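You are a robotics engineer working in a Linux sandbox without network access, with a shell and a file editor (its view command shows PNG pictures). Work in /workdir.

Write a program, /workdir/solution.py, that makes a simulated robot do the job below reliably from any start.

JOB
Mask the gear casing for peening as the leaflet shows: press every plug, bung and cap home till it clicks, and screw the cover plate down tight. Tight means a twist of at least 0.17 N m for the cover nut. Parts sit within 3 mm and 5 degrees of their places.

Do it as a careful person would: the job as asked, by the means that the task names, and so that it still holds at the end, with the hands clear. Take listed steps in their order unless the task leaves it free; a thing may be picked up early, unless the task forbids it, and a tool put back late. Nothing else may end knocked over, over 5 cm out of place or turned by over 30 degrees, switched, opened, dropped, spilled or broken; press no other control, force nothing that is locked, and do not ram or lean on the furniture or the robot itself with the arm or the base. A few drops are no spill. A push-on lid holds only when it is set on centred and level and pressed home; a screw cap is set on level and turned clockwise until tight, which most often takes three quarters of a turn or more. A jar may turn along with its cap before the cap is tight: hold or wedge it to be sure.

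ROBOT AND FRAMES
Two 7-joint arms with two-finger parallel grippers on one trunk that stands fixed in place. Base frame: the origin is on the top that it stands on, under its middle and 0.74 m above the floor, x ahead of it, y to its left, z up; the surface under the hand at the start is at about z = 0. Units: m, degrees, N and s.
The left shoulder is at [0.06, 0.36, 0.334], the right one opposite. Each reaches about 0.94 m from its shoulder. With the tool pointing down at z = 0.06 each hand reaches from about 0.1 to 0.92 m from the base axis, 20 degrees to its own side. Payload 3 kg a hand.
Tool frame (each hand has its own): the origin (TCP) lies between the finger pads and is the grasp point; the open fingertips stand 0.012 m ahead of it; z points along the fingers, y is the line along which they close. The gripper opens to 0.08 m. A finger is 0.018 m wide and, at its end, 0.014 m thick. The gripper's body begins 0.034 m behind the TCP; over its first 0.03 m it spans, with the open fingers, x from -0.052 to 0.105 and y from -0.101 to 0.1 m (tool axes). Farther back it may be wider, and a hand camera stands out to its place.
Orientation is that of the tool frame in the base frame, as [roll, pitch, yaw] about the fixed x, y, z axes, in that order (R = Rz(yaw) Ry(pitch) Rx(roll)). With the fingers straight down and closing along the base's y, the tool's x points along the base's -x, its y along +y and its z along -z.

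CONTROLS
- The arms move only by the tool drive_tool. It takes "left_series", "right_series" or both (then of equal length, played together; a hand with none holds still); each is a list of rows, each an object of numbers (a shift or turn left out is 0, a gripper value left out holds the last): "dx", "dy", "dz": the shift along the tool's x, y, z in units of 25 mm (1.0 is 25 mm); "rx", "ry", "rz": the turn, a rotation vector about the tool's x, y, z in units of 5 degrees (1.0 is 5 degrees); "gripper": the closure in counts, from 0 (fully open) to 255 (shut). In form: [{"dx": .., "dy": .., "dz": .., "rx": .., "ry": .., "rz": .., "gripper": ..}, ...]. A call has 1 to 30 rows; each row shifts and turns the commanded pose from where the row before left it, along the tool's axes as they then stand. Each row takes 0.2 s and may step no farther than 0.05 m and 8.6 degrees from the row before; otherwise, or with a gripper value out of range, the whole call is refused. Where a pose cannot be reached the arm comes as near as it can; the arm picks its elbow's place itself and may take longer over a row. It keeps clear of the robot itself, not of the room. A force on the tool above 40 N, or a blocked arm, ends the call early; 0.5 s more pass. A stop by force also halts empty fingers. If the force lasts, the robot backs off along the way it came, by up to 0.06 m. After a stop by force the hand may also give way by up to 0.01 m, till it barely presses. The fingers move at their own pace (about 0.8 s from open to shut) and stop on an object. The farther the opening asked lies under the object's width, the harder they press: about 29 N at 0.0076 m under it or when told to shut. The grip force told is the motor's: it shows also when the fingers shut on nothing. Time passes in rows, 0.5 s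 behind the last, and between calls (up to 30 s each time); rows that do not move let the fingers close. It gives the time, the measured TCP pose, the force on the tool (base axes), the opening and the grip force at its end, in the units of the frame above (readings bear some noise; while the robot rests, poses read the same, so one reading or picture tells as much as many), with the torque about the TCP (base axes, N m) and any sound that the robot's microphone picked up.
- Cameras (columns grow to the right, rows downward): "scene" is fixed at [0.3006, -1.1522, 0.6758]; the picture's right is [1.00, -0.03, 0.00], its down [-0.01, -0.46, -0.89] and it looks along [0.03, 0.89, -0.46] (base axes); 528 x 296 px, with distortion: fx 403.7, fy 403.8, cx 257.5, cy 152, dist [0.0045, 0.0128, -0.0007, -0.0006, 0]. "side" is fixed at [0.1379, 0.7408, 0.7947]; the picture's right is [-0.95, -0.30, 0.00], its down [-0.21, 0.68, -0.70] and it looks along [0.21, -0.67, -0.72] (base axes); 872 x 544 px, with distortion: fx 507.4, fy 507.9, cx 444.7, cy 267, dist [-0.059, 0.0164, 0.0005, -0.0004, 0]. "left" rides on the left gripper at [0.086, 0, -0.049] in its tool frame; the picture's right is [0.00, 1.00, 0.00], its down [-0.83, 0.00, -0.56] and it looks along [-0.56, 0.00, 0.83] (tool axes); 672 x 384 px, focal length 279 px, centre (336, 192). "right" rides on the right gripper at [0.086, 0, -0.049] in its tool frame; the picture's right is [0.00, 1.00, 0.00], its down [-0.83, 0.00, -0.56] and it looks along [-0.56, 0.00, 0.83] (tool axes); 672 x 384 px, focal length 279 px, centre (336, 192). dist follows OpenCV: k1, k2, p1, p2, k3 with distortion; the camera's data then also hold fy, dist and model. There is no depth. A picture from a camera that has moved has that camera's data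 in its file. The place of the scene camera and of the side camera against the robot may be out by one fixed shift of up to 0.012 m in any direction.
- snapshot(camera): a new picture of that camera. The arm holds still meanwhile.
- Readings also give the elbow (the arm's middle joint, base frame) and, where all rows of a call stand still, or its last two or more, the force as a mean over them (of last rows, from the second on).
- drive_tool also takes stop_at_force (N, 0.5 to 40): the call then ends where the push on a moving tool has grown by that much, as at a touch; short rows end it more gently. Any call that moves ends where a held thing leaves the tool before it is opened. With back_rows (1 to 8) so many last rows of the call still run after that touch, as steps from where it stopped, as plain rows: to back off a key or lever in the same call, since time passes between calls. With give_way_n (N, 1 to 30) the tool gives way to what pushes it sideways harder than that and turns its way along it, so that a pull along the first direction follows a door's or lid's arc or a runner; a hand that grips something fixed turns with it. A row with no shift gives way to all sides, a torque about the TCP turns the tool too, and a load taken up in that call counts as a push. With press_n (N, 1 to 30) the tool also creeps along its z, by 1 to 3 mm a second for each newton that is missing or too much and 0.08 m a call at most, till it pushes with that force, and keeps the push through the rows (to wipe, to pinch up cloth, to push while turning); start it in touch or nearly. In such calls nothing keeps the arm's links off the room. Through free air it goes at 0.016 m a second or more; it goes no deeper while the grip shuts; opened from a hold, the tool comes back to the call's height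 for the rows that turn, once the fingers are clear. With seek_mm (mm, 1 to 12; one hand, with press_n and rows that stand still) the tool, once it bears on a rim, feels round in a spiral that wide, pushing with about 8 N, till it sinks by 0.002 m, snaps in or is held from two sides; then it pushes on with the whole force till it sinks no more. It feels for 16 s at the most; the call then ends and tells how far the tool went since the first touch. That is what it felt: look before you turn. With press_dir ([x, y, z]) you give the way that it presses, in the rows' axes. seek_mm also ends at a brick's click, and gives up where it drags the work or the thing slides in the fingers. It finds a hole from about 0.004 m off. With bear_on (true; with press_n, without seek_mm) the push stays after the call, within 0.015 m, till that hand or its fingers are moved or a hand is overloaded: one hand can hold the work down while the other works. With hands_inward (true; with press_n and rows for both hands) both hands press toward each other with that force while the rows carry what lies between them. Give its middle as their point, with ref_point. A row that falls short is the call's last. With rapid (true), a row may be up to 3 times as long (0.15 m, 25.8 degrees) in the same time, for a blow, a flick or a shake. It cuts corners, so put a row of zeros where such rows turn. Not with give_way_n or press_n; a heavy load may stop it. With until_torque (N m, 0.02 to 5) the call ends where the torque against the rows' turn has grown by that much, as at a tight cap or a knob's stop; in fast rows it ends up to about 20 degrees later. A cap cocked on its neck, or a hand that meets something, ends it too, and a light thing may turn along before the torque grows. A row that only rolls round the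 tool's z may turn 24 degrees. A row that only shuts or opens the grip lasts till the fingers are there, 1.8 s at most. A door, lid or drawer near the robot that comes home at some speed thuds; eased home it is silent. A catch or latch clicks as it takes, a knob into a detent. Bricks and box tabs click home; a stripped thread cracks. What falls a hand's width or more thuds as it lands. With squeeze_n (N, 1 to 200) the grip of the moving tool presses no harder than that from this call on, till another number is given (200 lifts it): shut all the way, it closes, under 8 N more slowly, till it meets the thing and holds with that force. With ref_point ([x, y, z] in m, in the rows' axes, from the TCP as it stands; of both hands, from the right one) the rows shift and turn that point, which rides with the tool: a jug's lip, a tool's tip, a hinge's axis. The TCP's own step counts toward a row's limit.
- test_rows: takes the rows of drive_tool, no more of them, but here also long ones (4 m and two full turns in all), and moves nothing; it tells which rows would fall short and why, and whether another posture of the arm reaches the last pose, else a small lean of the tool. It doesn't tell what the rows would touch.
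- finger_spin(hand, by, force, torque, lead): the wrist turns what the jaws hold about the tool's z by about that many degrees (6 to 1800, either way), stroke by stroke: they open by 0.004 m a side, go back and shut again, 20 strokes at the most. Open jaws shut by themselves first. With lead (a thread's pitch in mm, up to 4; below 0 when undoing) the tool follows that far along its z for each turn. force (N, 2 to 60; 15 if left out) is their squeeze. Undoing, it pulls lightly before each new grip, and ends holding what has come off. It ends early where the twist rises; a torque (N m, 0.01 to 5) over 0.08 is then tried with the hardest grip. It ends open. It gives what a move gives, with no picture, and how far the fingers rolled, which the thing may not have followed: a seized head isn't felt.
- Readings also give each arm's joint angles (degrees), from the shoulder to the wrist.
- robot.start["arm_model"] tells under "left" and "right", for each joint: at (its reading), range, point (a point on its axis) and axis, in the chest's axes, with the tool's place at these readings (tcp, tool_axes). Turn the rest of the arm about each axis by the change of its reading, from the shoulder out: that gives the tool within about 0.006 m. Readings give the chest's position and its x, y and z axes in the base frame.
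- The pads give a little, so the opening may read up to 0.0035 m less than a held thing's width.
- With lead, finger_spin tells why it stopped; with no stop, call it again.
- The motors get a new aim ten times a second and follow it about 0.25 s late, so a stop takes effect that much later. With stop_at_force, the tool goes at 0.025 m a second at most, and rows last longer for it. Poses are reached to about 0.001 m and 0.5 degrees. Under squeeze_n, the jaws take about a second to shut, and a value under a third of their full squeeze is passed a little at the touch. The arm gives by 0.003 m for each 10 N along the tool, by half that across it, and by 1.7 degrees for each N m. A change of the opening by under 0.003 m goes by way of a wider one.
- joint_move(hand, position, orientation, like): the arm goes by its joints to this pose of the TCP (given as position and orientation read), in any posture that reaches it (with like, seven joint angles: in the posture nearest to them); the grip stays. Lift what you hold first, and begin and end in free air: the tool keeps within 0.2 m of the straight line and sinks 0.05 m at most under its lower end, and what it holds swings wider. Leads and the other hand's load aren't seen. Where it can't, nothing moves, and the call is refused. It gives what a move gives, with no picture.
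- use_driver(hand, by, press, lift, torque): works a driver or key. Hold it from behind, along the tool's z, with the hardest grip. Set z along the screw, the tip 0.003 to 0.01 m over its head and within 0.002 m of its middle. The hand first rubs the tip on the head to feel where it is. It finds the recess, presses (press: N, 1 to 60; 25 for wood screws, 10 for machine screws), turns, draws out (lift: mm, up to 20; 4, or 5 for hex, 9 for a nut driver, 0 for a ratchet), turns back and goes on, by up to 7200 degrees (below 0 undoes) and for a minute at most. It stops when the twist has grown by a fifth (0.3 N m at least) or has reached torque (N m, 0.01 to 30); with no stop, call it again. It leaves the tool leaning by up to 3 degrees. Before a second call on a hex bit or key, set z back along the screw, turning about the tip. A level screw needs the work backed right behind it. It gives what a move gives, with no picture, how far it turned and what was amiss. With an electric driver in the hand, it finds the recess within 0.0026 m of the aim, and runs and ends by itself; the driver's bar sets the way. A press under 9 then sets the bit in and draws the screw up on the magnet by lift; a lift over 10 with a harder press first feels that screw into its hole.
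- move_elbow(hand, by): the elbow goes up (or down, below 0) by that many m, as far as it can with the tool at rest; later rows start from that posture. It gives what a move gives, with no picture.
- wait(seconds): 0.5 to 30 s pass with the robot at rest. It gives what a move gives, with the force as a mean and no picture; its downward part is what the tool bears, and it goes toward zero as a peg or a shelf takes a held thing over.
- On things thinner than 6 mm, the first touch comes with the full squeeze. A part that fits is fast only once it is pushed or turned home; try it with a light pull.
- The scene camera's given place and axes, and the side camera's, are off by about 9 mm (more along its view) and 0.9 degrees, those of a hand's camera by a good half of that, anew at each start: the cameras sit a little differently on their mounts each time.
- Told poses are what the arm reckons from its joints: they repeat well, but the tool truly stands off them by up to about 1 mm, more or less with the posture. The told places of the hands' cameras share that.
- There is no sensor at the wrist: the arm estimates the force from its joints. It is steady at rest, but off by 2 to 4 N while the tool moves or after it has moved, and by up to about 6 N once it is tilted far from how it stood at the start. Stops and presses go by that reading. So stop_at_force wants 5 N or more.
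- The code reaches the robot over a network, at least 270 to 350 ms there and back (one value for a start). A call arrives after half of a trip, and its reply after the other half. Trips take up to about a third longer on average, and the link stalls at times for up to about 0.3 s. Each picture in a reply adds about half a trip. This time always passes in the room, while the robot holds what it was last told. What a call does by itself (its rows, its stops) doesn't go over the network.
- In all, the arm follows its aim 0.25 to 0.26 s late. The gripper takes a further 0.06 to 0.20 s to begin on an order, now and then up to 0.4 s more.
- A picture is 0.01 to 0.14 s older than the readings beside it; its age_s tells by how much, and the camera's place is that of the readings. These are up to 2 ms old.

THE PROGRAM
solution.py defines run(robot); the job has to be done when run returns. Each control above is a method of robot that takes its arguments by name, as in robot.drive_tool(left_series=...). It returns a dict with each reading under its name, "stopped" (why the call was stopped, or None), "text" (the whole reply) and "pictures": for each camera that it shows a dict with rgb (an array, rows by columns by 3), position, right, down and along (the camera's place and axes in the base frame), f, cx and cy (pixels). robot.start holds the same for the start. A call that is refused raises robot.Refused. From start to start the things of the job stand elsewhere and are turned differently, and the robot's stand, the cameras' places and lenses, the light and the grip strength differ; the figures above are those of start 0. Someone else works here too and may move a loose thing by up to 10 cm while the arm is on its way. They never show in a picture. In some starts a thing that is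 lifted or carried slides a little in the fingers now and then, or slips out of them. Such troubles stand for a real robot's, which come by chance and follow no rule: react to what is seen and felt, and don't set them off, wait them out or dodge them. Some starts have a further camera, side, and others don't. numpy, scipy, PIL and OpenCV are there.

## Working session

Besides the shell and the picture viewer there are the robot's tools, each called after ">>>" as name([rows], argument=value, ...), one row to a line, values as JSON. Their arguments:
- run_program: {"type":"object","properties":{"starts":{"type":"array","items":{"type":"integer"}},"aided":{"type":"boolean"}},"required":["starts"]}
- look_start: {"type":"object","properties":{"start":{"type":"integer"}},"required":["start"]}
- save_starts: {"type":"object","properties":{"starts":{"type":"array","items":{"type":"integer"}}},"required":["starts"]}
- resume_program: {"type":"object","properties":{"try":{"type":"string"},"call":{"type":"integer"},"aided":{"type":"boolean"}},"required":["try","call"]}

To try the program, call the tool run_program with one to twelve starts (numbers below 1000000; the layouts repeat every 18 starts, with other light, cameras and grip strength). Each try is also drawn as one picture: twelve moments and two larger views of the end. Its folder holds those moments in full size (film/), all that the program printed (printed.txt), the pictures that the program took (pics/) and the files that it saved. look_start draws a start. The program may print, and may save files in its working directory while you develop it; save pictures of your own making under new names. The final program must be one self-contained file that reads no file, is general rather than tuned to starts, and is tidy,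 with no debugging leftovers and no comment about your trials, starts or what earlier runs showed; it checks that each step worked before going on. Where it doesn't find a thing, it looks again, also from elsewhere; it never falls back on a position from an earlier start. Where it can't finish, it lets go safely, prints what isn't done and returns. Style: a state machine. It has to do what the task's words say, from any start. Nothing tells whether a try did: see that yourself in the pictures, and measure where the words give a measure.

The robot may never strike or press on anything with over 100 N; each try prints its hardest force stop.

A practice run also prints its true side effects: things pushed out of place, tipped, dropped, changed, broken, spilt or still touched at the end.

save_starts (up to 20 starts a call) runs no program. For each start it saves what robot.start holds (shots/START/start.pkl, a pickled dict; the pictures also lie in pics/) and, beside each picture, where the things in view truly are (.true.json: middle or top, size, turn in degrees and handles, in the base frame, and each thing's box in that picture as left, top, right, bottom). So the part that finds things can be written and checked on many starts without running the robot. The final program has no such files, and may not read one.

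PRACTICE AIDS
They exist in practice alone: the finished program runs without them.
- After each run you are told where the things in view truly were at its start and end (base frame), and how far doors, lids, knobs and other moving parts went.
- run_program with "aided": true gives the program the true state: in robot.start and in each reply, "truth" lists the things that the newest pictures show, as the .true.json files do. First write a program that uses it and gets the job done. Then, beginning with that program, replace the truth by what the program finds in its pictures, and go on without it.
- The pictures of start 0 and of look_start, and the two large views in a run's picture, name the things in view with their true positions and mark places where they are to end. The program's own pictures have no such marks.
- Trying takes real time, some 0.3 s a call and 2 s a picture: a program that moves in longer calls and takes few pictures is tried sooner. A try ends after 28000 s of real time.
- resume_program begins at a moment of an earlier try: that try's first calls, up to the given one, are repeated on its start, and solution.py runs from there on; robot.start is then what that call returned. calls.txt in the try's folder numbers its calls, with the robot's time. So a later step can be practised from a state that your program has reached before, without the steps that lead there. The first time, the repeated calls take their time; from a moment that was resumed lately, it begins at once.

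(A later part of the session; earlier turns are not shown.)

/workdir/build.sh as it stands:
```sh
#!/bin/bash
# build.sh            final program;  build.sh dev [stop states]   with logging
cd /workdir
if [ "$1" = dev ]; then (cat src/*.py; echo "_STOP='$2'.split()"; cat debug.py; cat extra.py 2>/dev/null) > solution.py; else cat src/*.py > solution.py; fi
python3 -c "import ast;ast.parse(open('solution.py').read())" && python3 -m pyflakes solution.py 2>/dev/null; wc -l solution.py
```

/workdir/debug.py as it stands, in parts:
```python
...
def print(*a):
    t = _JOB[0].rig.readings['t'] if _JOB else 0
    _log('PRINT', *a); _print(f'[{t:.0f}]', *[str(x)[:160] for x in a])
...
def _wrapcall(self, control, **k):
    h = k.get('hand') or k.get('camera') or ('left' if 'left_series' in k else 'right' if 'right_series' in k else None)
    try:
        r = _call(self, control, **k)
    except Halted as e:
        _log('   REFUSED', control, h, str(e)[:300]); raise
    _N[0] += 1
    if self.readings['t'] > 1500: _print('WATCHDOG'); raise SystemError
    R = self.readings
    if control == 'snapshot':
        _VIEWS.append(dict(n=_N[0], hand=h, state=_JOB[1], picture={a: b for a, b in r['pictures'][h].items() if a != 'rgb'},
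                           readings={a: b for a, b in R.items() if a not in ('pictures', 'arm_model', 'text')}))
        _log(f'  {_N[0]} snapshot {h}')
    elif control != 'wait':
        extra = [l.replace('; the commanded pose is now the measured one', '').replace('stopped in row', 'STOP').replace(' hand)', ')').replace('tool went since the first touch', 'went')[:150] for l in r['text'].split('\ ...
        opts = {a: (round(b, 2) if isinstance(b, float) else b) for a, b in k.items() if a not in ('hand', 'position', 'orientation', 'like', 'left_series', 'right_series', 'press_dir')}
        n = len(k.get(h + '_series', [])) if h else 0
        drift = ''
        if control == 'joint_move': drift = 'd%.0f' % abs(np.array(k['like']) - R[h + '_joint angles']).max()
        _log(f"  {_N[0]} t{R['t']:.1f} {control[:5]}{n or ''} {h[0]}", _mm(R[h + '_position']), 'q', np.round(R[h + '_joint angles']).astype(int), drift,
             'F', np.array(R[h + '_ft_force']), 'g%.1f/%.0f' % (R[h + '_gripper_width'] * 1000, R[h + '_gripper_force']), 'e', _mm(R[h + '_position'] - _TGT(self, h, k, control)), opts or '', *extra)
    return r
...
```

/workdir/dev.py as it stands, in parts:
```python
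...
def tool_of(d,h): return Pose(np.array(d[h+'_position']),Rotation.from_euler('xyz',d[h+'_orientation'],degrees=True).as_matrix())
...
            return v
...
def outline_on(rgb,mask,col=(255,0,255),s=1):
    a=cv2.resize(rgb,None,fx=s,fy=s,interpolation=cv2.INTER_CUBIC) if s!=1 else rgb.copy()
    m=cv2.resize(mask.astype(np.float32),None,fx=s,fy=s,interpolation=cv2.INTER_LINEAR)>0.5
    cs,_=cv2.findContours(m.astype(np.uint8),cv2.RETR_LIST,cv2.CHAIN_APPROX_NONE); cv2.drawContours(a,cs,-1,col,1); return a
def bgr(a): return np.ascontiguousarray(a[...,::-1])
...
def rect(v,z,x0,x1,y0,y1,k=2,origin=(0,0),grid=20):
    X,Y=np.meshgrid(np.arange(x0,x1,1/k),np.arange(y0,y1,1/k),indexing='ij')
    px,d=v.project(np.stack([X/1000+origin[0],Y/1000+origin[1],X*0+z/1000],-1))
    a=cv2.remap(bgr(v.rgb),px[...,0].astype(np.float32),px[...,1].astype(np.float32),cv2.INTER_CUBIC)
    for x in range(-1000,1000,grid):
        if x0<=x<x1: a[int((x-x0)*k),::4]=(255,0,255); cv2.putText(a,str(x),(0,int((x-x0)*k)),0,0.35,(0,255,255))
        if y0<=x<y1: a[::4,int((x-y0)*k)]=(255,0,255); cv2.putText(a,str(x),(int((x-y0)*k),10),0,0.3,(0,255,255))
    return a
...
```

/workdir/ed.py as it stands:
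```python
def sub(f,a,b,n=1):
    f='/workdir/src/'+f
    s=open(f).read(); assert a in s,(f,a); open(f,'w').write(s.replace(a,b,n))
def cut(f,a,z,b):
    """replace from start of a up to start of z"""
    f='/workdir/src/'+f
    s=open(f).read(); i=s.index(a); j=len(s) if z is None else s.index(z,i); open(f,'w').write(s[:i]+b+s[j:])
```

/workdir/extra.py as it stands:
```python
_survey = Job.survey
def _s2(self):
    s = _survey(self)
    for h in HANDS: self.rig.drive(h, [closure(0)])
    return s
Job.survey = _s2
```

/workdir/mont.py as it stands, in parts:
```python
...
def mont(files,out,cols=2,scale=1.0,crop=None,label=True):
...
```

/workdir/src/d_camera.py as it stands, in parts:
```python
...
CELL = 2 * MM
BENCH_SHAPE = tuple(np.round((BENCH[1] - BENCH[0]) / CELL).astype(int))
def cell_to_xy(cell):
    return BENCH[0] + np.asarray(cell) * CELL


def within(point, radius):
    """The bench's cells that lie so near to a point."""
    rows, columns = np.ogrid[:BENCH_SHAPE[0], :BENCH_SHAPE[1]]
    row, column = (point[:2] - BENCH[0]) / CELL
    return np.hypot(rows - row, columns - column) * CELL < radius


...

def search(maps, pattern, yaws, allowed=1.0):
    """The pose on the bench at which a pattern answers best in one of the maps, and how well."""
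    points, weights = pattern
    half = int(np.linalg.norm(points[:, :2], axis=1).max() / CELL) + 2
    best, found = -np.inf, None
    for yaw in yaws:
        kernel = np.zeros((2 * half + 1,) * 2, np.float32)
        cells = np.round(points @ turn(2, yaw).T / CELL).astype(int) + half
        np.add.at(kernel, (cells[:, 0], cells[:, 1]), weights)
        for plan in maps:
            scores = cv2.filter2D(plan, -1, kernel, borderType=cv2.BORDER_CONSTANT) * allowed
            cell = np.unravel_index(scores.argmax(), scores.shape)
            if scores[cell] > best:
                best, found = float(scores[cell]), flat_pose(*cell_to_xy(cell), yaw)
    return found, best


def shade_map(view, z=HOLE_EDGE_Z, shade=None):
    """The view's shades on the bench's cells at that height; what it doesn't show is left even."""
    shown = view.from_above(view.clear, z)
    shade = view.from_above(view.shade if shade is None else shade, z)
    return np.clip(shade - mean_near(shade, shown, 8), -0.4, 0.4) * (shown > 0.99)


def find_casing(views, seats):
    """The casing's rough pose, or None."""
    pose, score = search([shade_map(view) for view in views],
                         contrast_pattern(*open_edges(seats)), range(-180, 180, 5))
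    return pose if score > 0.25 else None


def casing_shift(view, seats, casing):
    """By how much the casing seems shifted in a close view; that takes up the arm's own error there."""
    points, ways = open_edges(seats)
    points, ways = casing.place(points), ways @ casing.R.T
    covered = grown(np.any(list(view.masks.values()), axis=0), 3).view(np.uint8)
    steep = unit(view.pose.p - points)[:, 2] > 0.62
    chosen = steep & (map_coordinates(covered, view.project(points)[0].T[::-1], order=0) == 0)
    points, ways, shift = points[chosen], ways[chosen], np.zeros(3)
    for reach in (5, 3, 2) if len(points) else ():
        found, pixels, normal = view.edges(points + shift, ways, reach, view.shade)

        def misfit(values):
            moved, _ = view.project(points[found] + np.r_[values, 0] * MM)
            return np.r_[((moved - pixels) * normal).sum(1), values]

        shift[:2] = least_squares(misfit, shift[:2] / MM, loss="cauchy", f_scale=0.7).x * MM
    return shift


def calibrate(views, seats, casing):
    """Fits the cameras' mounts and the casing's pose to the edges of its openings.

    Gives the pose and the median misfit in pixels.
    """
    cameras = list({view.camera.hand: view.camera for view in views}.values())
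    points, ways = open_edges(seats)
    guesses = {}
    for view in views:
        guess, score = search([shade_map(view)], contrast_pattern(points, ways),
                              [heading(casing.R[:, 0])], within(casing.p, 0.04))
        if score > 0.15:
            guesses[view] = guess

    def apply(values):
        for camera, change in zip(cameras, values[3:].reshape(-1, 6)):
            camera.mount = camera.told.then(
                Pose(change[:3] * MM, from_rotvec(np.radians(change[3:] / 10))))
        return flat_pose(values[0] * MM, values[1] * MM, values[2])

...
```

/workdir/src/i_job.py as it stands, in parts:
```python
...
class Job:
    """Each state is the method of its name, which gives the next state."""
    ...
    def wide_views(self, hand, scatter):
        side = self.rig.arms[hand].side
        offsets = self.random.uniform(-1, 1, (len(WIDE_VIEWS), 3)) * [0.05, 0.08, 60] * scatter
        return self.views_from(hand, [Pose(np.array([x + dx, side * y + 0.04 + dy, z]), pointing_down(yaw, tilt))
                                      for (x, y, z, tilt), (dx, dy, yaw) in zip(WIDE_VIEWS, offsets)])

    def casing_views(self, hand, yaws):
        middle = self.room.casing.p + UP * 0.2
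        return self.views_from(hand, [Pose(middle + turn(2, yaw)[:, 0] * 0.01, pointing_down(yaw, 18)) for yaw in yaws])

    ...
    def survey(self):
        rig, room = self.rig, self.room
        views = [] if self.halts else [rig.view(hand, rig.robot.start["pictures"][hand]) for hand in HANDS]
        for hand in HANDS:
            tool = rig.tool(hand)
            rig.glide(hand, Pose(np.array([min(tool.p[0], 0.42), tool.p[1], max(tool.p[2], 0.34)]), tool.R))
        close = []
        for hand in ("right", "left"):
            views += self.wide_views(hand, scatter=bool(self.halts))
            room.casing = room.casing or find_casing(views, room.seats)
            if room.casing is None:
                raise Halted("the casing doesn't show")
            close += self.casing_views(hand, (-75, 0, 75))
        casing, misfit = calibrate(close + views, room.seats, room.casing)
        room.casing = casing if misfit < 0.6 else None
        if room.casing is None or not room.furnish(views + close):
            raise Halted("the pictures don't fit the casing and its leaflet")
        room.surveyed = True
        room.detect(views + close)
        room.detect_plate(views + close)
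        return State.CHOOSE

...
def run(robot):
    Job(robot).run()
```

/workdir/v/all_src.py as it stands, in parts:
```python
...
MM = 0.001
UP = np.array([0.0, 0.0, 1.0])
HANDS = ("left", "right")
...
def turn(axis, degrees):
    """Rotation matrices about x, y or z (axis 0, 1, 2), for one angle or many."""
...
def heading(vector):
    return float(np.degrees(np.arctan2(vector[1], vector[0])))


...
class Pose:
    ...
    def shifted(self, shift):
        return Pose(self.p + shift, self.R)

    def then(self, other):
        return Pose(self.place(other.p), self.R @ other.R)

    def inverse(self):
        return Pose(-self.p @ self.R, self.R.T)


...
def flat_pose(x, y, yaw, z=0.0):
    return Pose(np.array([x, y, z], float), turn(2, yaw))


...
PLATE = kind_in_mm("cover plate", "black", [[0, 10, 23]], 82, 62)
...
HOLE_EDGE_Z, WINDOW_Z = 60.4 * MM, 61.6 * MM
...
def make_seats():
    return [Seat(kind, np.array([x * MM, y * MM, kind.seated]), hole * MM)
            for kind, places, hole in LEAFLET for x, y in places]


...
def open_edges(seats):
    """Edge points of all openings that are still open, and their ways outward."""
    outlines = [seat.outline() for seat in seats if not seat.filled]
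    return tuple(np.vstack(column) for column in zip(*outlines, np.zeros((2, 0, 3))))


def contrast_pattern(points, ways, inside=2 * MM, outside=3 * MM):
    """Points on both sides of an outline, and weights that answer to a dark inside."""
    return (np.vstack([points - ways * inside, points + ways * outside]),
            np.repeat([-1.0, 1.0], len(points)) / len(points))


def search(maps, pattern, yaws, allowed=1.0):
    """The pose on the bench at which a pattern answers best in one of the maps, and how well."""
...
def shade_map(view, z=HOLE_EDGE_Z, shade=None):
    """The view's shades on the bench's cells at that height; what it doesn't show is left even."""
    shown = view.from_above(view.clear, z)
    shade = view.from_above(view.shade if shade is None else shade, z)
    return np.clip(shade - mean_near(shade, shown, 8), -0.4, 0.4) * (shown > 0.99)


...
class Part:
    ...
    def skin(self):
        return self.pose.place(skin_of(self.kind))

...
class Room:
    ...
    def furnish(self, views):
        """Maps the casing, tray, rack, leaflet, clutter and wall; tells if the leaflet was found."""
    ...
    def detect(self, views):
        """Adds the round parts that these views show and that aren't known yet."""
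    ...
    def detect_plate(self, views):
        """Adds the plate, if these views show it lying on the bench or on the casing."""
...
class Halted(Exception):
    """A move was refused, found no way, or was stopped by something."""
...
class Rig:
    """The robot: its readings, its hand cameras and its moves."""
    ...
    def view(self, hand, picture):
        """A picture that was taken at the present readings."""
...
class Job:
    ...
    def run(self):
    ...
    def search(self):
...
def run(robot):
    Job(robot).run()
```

```bash
cd /workdir
python3 - <<'E'
s=open('dev.py').read()
a=s.index('def load_old');b=s.index('def outline_on')
new='''import PIL.Image,os
class FakeRobot:
    class Refused(Exception): pass
    def __init__(s,n): s.start=pickle.load(open(f'/workdir/shots/{n%18}/start.pkl','rb'))
def load(run,cal=True):
    """rig, views (with .rec), casing"""
    d=f'/workdir/runs/{run}';n=int(run.split('start')[1]); robot=FakeRobot(n)
    if os.path.exists(d+'/start.pkl'): robot.start=pickle.load(open(d+'/start.pkl','rb'))
    rig=Rig(robot);V=[];casing=None
    files=sorted(f for f in glob.glob(d+'/pics/*.png') if not os.path.basename(f).startswith('000'))
    recs=pickle.load(open(d+'/views.pkl','rb'))
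    assert len(files)==len(recs),(len(files),len(recs))
    if cal and os.path.exists(d+'/cal.pkl'):
        c=pickle.load(open(d+'/cal.pkl','rb'));casing=Pose(*c['casing'])
        for h in HANDS: rig.cameras[h].mount=Pose(*c['mounts'][h])
    class Lazy(list):
        def __getitem__(s,i):
            if isinstance(i,slice): return [s[j] for j in range(len(s))[i]]
            v=list.__getitem__(s,i)
            if isinstance(v,tuple):
                f,r=v; rig.readings.update(r['readings'])
                v=rig.view(r['hand'],dict(r['picture'],rgb=np.array(PIL.Image.open(f).convert('RGB'))));v.rec=r;s[i]=v
            return v
        def __iter__(s): return (s[i] for i in range(len(s)))
    V=Lazy(zip(files,recs));V.recs=recs
    V.first=[rig.view(h,robot.start['pictures'][h]) for h in HANDS]
    return rig,V,casing
'''
open('dev.py','w').write(s[:a]+new+s[b:])
E
ls runs/017_start6/pics | head -8; cat mont.py; cat > t14.py <<'E'
from dev import *
seats=make_seats()
for s in (1,2,3,4,5,6):
    rig,V,c=load(f'017_start{s}',False)
    vs=V.first+V[:4]
    o=[]
    for v in vs:
        p,sc=search([shade_map(v)],contrast_pattern(*open_edges(seats)),range(-180,180,5)); o.append(f'{sc:.2f}@{p.p[0]*1000:.0f},{p.p[1]*1000:.0f},{heading(p.R[:,0]):.0f}')
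    print(s,*o)
    if s==6: cv2.imwrite('v/a.png',np.vstack([np.hstack([bgr(v.rgb) for v in vs[i:i+2]]) for i in (0,2,4)]))
E
python3 t14.py
```

```text
000_left.json
000_left.png
000_right.json
000_right.png
000_scene.json
000_scene.png
000_side.json
000_side.png
import sys,cv2,numpy as np,os
def mont(files,out,cols=2,scale=1.0,crop=None,label=True):
    ims=[]
    for f in files:
        a=cv2.imread(f) if isinstance(f,str) else f
        if crop: a=a[crop[1]:crop[3],crop[0]:crop[2]]
        if scale!=1: a=cv2.resize(a,None,fx=scale,fy=scale,interpolation=cv2.INTER_CUBIC if scale>1 else cv2.INTER_AREA)
        a=np.ascontiguousarray(a)
        if isinstance(f,str) and label: cv2.putText(a,os.path.basename(f)[:-4],(4,16),0,0.5,(255,0,255),1)
        ims.append(a)
    h=max(a.shape[0] for a in ims);w=max(a.shape[1] for a in ims)
    ims=[cv2.copyMakeBorder(a,0,h-a.shape[0]+2,0,w-a.shape[1]+2,0) for a in ims]
    while len(ims)%cols: ims.append(np.zeros_like(ims[0]))
    cv2.imwrite(out,np.vstack([np.hstack(ims[i:i+cols]) for i in range(0,len(ims),cols)]))
if __name__=='__main__':
    import argparse
    p=argparse.ArgumentParser();p.add_argument('f',nargs='+');p.add_argument('-o',default='v/m.png');p.add_argument('-c',type=int,default=2);p.add_argument('-s',type=float,default=1);p.add_argument('-r',type=int,nargs=4)
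    a=p.parse_args();mont(a.f,a.o,a.c,a.s,a.r)
1 0.14@610,-58,20 0.14@492,-82,35 0.14@300,-158,-95 0.12@484,-246,-90 0.45@344,18,0 0.34@342,18,0
2 0.13@336,266,0 0.11@618,160,10 0.12@326,-330,0 0.08@364,-304,-180 0.13@330,276,0 0.15@334,280,0
3 0.16@654,-90,-90 0.12@640,24,110 0.12@284,-274,0 0.10@620,-128,55 0.31@290,116,0 0.54@290,114,0
4 0.14@682,238,-150 0.12@636,144,95 0.10@340,-160,90 0.09@606,-446,-160 0.18@294,220,0 0.25@290,216,0
5 0.12@640,34,-130 0.11@654,148,-80 0.10@362,-232,0 0.11@530,12,-145 0.30@334,166,0 0.35@336,168,0
6 0.13@598,40,145 0.12@524,-234,-40 0.15@336,-156,-180 0.12@564,-148,70 0.17@348,-40,0 0.12@346,-94,0
```

View /workdir/v/a.png

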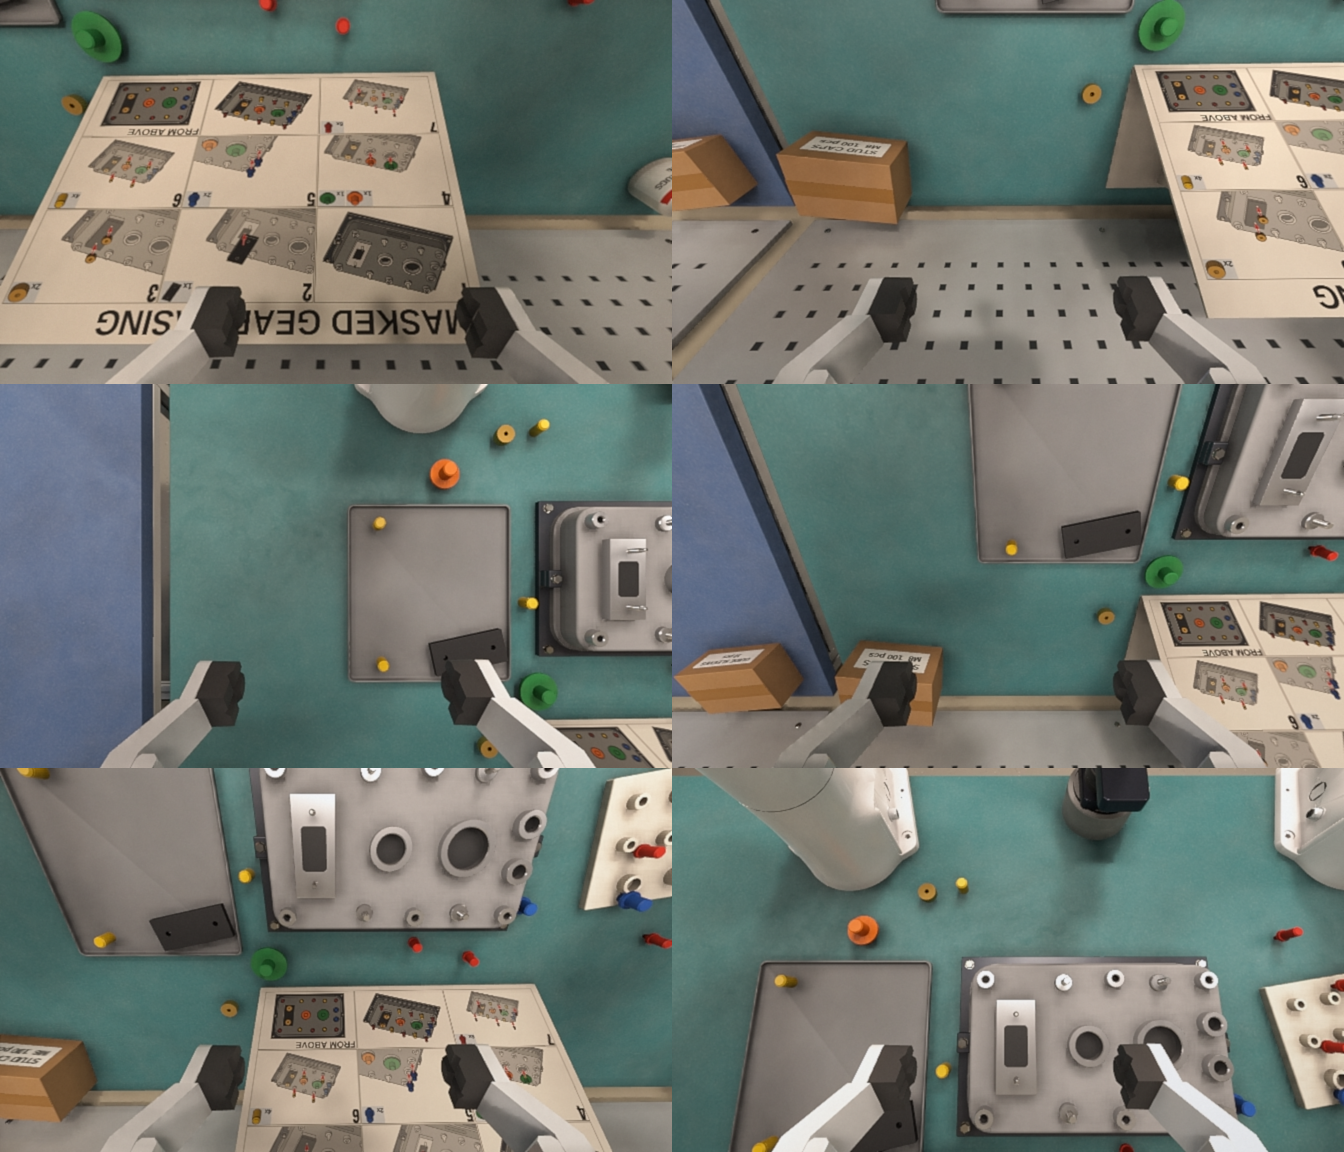

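```bash
cd /workdir && cat > t15.py <<'E'
from dev import *
seats=make_seats();ims=[]
for s,i,c in ((1,3,(342,18)),(6,2,(348,-40)),(6,3,(348,-40)),(2,3,(334,280)),(4,3,(290,216)),(5,3,(336,168))):
    rig,V,_=load(f'017_start{s}',False);v=V[i]
    a=rect(v,61,-120,120,-180,180,k=1.8,origin=np.array(c)/1000,grid=1000)
    pts,_=open_edges(seats)
    for p in pts: a[int((p[0]*1000+120)*1.8),int((p[1]*1000+180)*1.8)]=(0,0,255)
    cv2.putText(a,str(s),(5,30),0,1,(0,255,255));ims.append(a)
mont(ims,'v/a.png',2)
E
python3 t15.py
```

```text
(no output)
```

View /workdir/v/a.png

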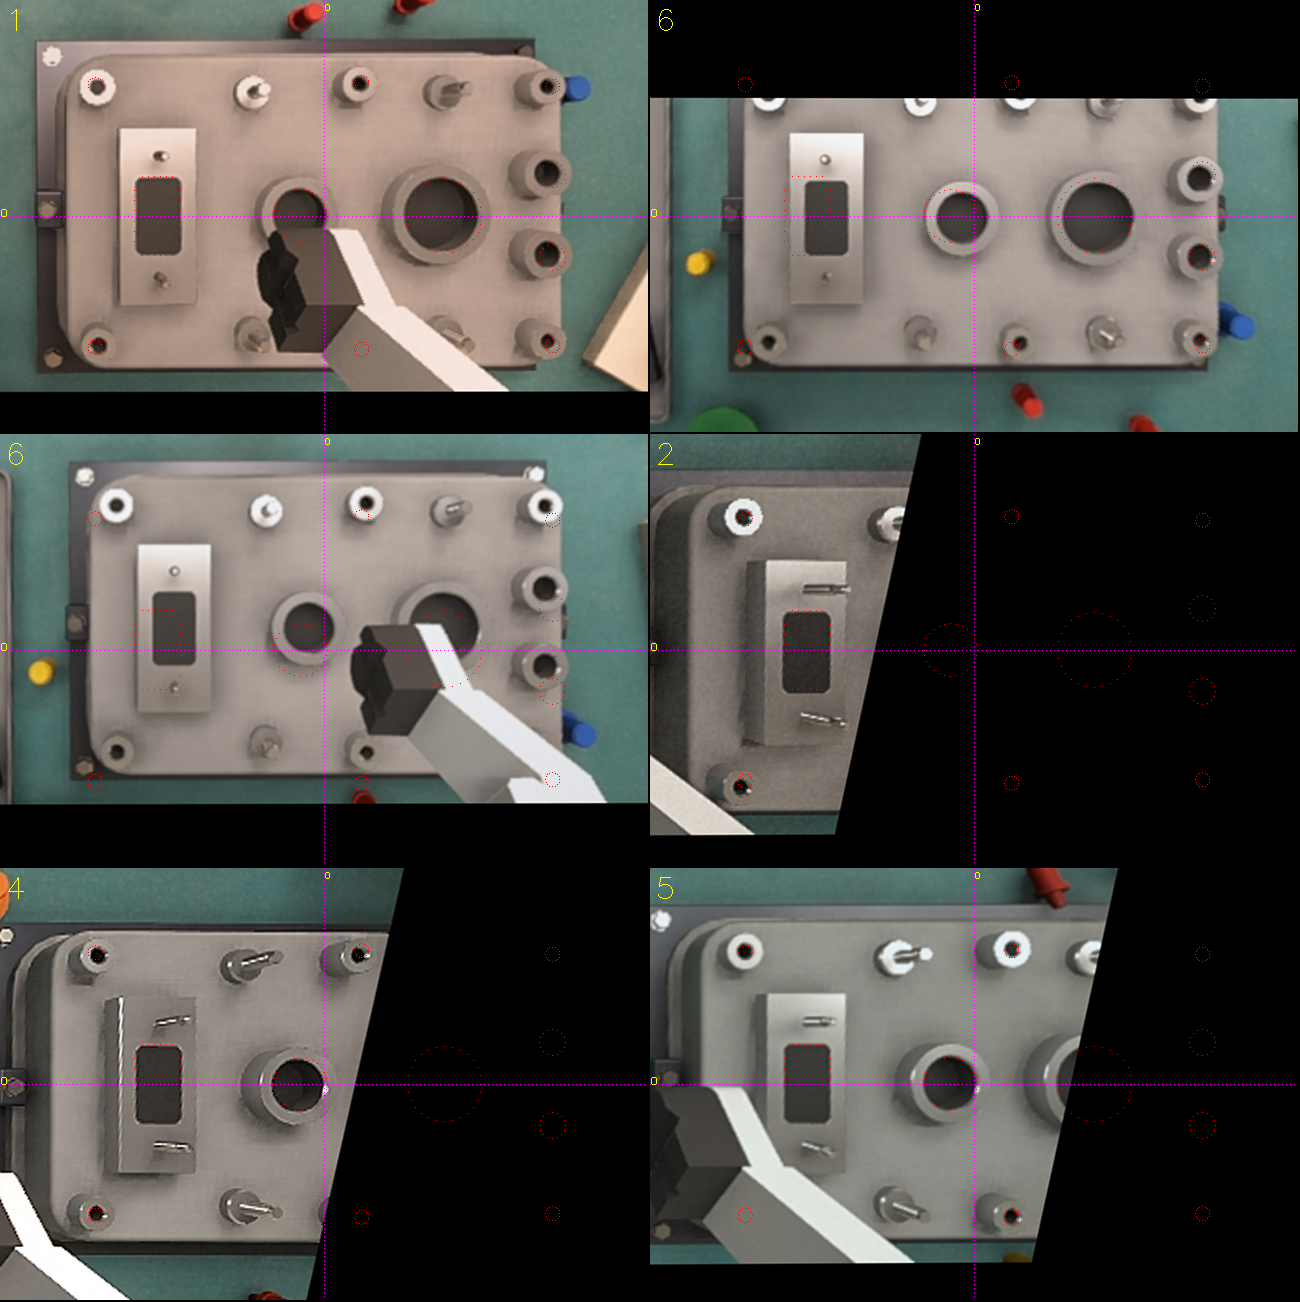

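```bash
cd /workdir && python3 - <<'E'
from ed import *
cut('d_camera.py','def search(maps','def shade_map','''def search(maps, pattern, yaws, allowed=np.ones(BENCH_SHAPE, bool)):
    """The pose on the bench at which a pattern answers best in one of the maps, and how well."""
    points, weights = pattern
    half = int(np.linalg.norm(points[:, :2], axis=1).max() / CELL) + 2
    column, row, width, height = cv2.boundingRect(allowed.view(np.uint8))
    corner = np.maximum([row - half, column - half], 0)
    window = np.s_[corner[0]:row + height + half, corner[1]:column + width + half]
    best, found = -np.inf, None
    for yaw in yaws:
        kernel = np.zeros((2 * half + 1,) * 2, np.float32)
        cells = np.round(points @ turn(2, yaw).T / CELL).astype(int) + half
        np.add.at(kernel, (cells[:, 0], cells[:, 1]), weights)
        for plan in maps:
            scores = cv2.filter2D(plan[window], -1, kernel, borderType=cv2.BORDER_CONSTANT) * allowed[window]
            cell = np.unravel_index(scores.argmax(), scores.shape)
            if scores[cell] > best:
                best, found = float(scores[cell]), flat_pose(*cell_to_xy(corner + cell), yaw)
    return found, best


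''')
cut('d_camera.py','def find_casing','def casing_shift','''def seeming_casing(view, seats, near, turns=(0,)):
    """Where the casing seems to be for a camera that isn't calibrated, and how well it fits there."""
    pattern, options = contrast_pattern(*open_edges(seats)), []
    for rise in np.arange(-28, 29, 7) * MM:
        pose, score = search([shade_map(view, HOLE_EDGE_Z + rise)], pattern,
                             heading(near.R[:, 0]) + np.array(turns), within(near.p, 0.05))
        options.append((pose.shifted(UP * rise), score))
    return max(options, key=lambda option: option[1])


def find_casing(views, seats):
    """The casing's rough pose, or None. Its large openings give the guesses, and all of them the proof."""
    large = [seat for seat in seats if seat.kind is PLATE or seat.hole > 10 * MM]
    pattern = contrast_pattern(*open_edges(large), 6 * MM, 6 * MM)
    guesses = sorted(((*search([shade_map(view)], pattern, range(-180, 180, 6)), view) for view in views),
                     key=lambda guess: -guess[1])
    pose, score = max((seeming_casing(view, seats, pose, range(-6, 7, 2)) for pose, _, view in guesses[:4]),
                      key=lambda option: option[1])
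    return pose.shifted(-UP * pose.p[2]) if score > 0.22 else None


''')
sub('d_camera.py','''        guess, score = search([shade_map(view)], contrast_pattern(points, ways),
                              [heading(casing.R[:, 0])], within(casing.p, 0.04))
''','''        guess, score = seeming_casing(view, seats, casing)
''')
sub('i_job.py','''        close = []
        for hand in ("right", "left"):
            views += self.wide_views(hand, scatter=bool(self.halts))
            room.casing = room.casing or find_casing(views, room.seats)
            if room.casing is None:
                raise Halted("the casing doesn't show")
            close += self.casing_views(hand, (-75, 0, 75))
        casing, misfit = calibrate(close + views, room.seats, room.casing)
        room.casing = casing if misfit < 0.6 else None
        if room.casing is None or not room.furnish(views + close):
            raise Halted("the pictures don't fit the casing and its leaflet")
        room.surveyed = True
        room.detect(views + close)
        room.detect_plate(views + close)
''','''        views += [view for hand in HANDS for view in self.wide_views(hand, scatter=bool(self.halts))]
        room.casing = find_casing(views, room.seats)
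        if room.casing is None:
            raise Halted("the casing doesn't show")
        views = [view for hand in HANDS[::-1] for view in self.casing_views(hand, (-75, 0, 75))] + views
        room.casing, misfit = calibrate(views, room.seats, room.casing)
        if misfit > 0.6 or not room.furnish(views):
            raise Halted("the pictures don't fit the casing and its leaflet")
        room.surveyed = True
        room.detect(views)
        room.detect_plate(views)
''')
s=open('debug.py').read()
s=s.replace("""    try:
        Job(robot).run()""","""    try:
        _pickle.dump({a: b for a, b in dict(robot.start).items() if a != 'truth'}, open('start.pkl', 'wb'))
        Job(robot).run()""")
s=s.replace("if self.readings['t'] > 1500:","if self.readings['t'] > (260 if _STOP else 1500):")
open('debug.py','w').write(s)
E
cat > t14.py <<'E'
from dev import *
seats=make_seats()
for s in (1,2,3,4,5,6):
    rig,V,c=load(f'017_start{s}',False)
    vs=V.first+[v for v,r in zip(V,V.recs) if r['readings'][r['hand']+'_position'][2]>0.25][-8:] if s!=6 else V.first+V[:4]
    t=time.time();p=find_casing(vs,seats);t=time.time()-t
    print(s,p and (p.p*1000,heading(p.R[:,0])),'%.1fs'%t,end=' ')
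    vs=V.first+V[-14:]
    t=time.time();c,m=calibrate(vs,seats,p);print(c.p*1000,'%.2f %.2f %.1fs'%(heading(c.R[:,0]),m,time.time()-t),[np.round(cam.told.inverse().then(cam.mount).p*1000) for cam in rig.cameras.values()])
E
python3 t14.py
```

```text
1 (array([338.,  14.,   0.]), 0.0) 8.2s [340.17  19.17   0.  ] 0.02 0.25 5.3s [array([5., 0., 2.]), array([-0., -4., -4.])]
2 (array([338., 266.,   0.]), 0.0) 8.1s [340.14 268.84   0.  ] 0.06 0.25 3.2s [array([-0.,  5.,  6.]), array([-1.,  4.,  9.])]
3 (array([290., 120.,   0.]), 0.0) 8.0s [290.65 118.6    0.  ] -0.01 0.27 3.3s [array([2., 1., 2.]), array([ 4., -0.,  1.])]
4 (array([290., 220.,   0.]), 0.0) 8.0s [289.41 219.37   0.  ] -0.01 0.25 3.0s [array([ 0., -3., -4.]), array([-3., -0., -5.])]
5 (array([340., 166.,   0.]), 0.0) 8.0s [340.02 168.94   0.  ] 0.01 0.25 3.1s [array([ 1., -0.,  6.]), array([1., 4., 3.])]
6 (array([338., -30.,   0.]), 0.0) 5.9s [340.15 -30.87   0.  ] -0.04 0.49 3.5s [array([0., 0., 0.]), array([ -1.,  -1., -20.])]
```

```bash
cd /workdir && ./build.sh dev choose
```

```text
2133 solution.py
```

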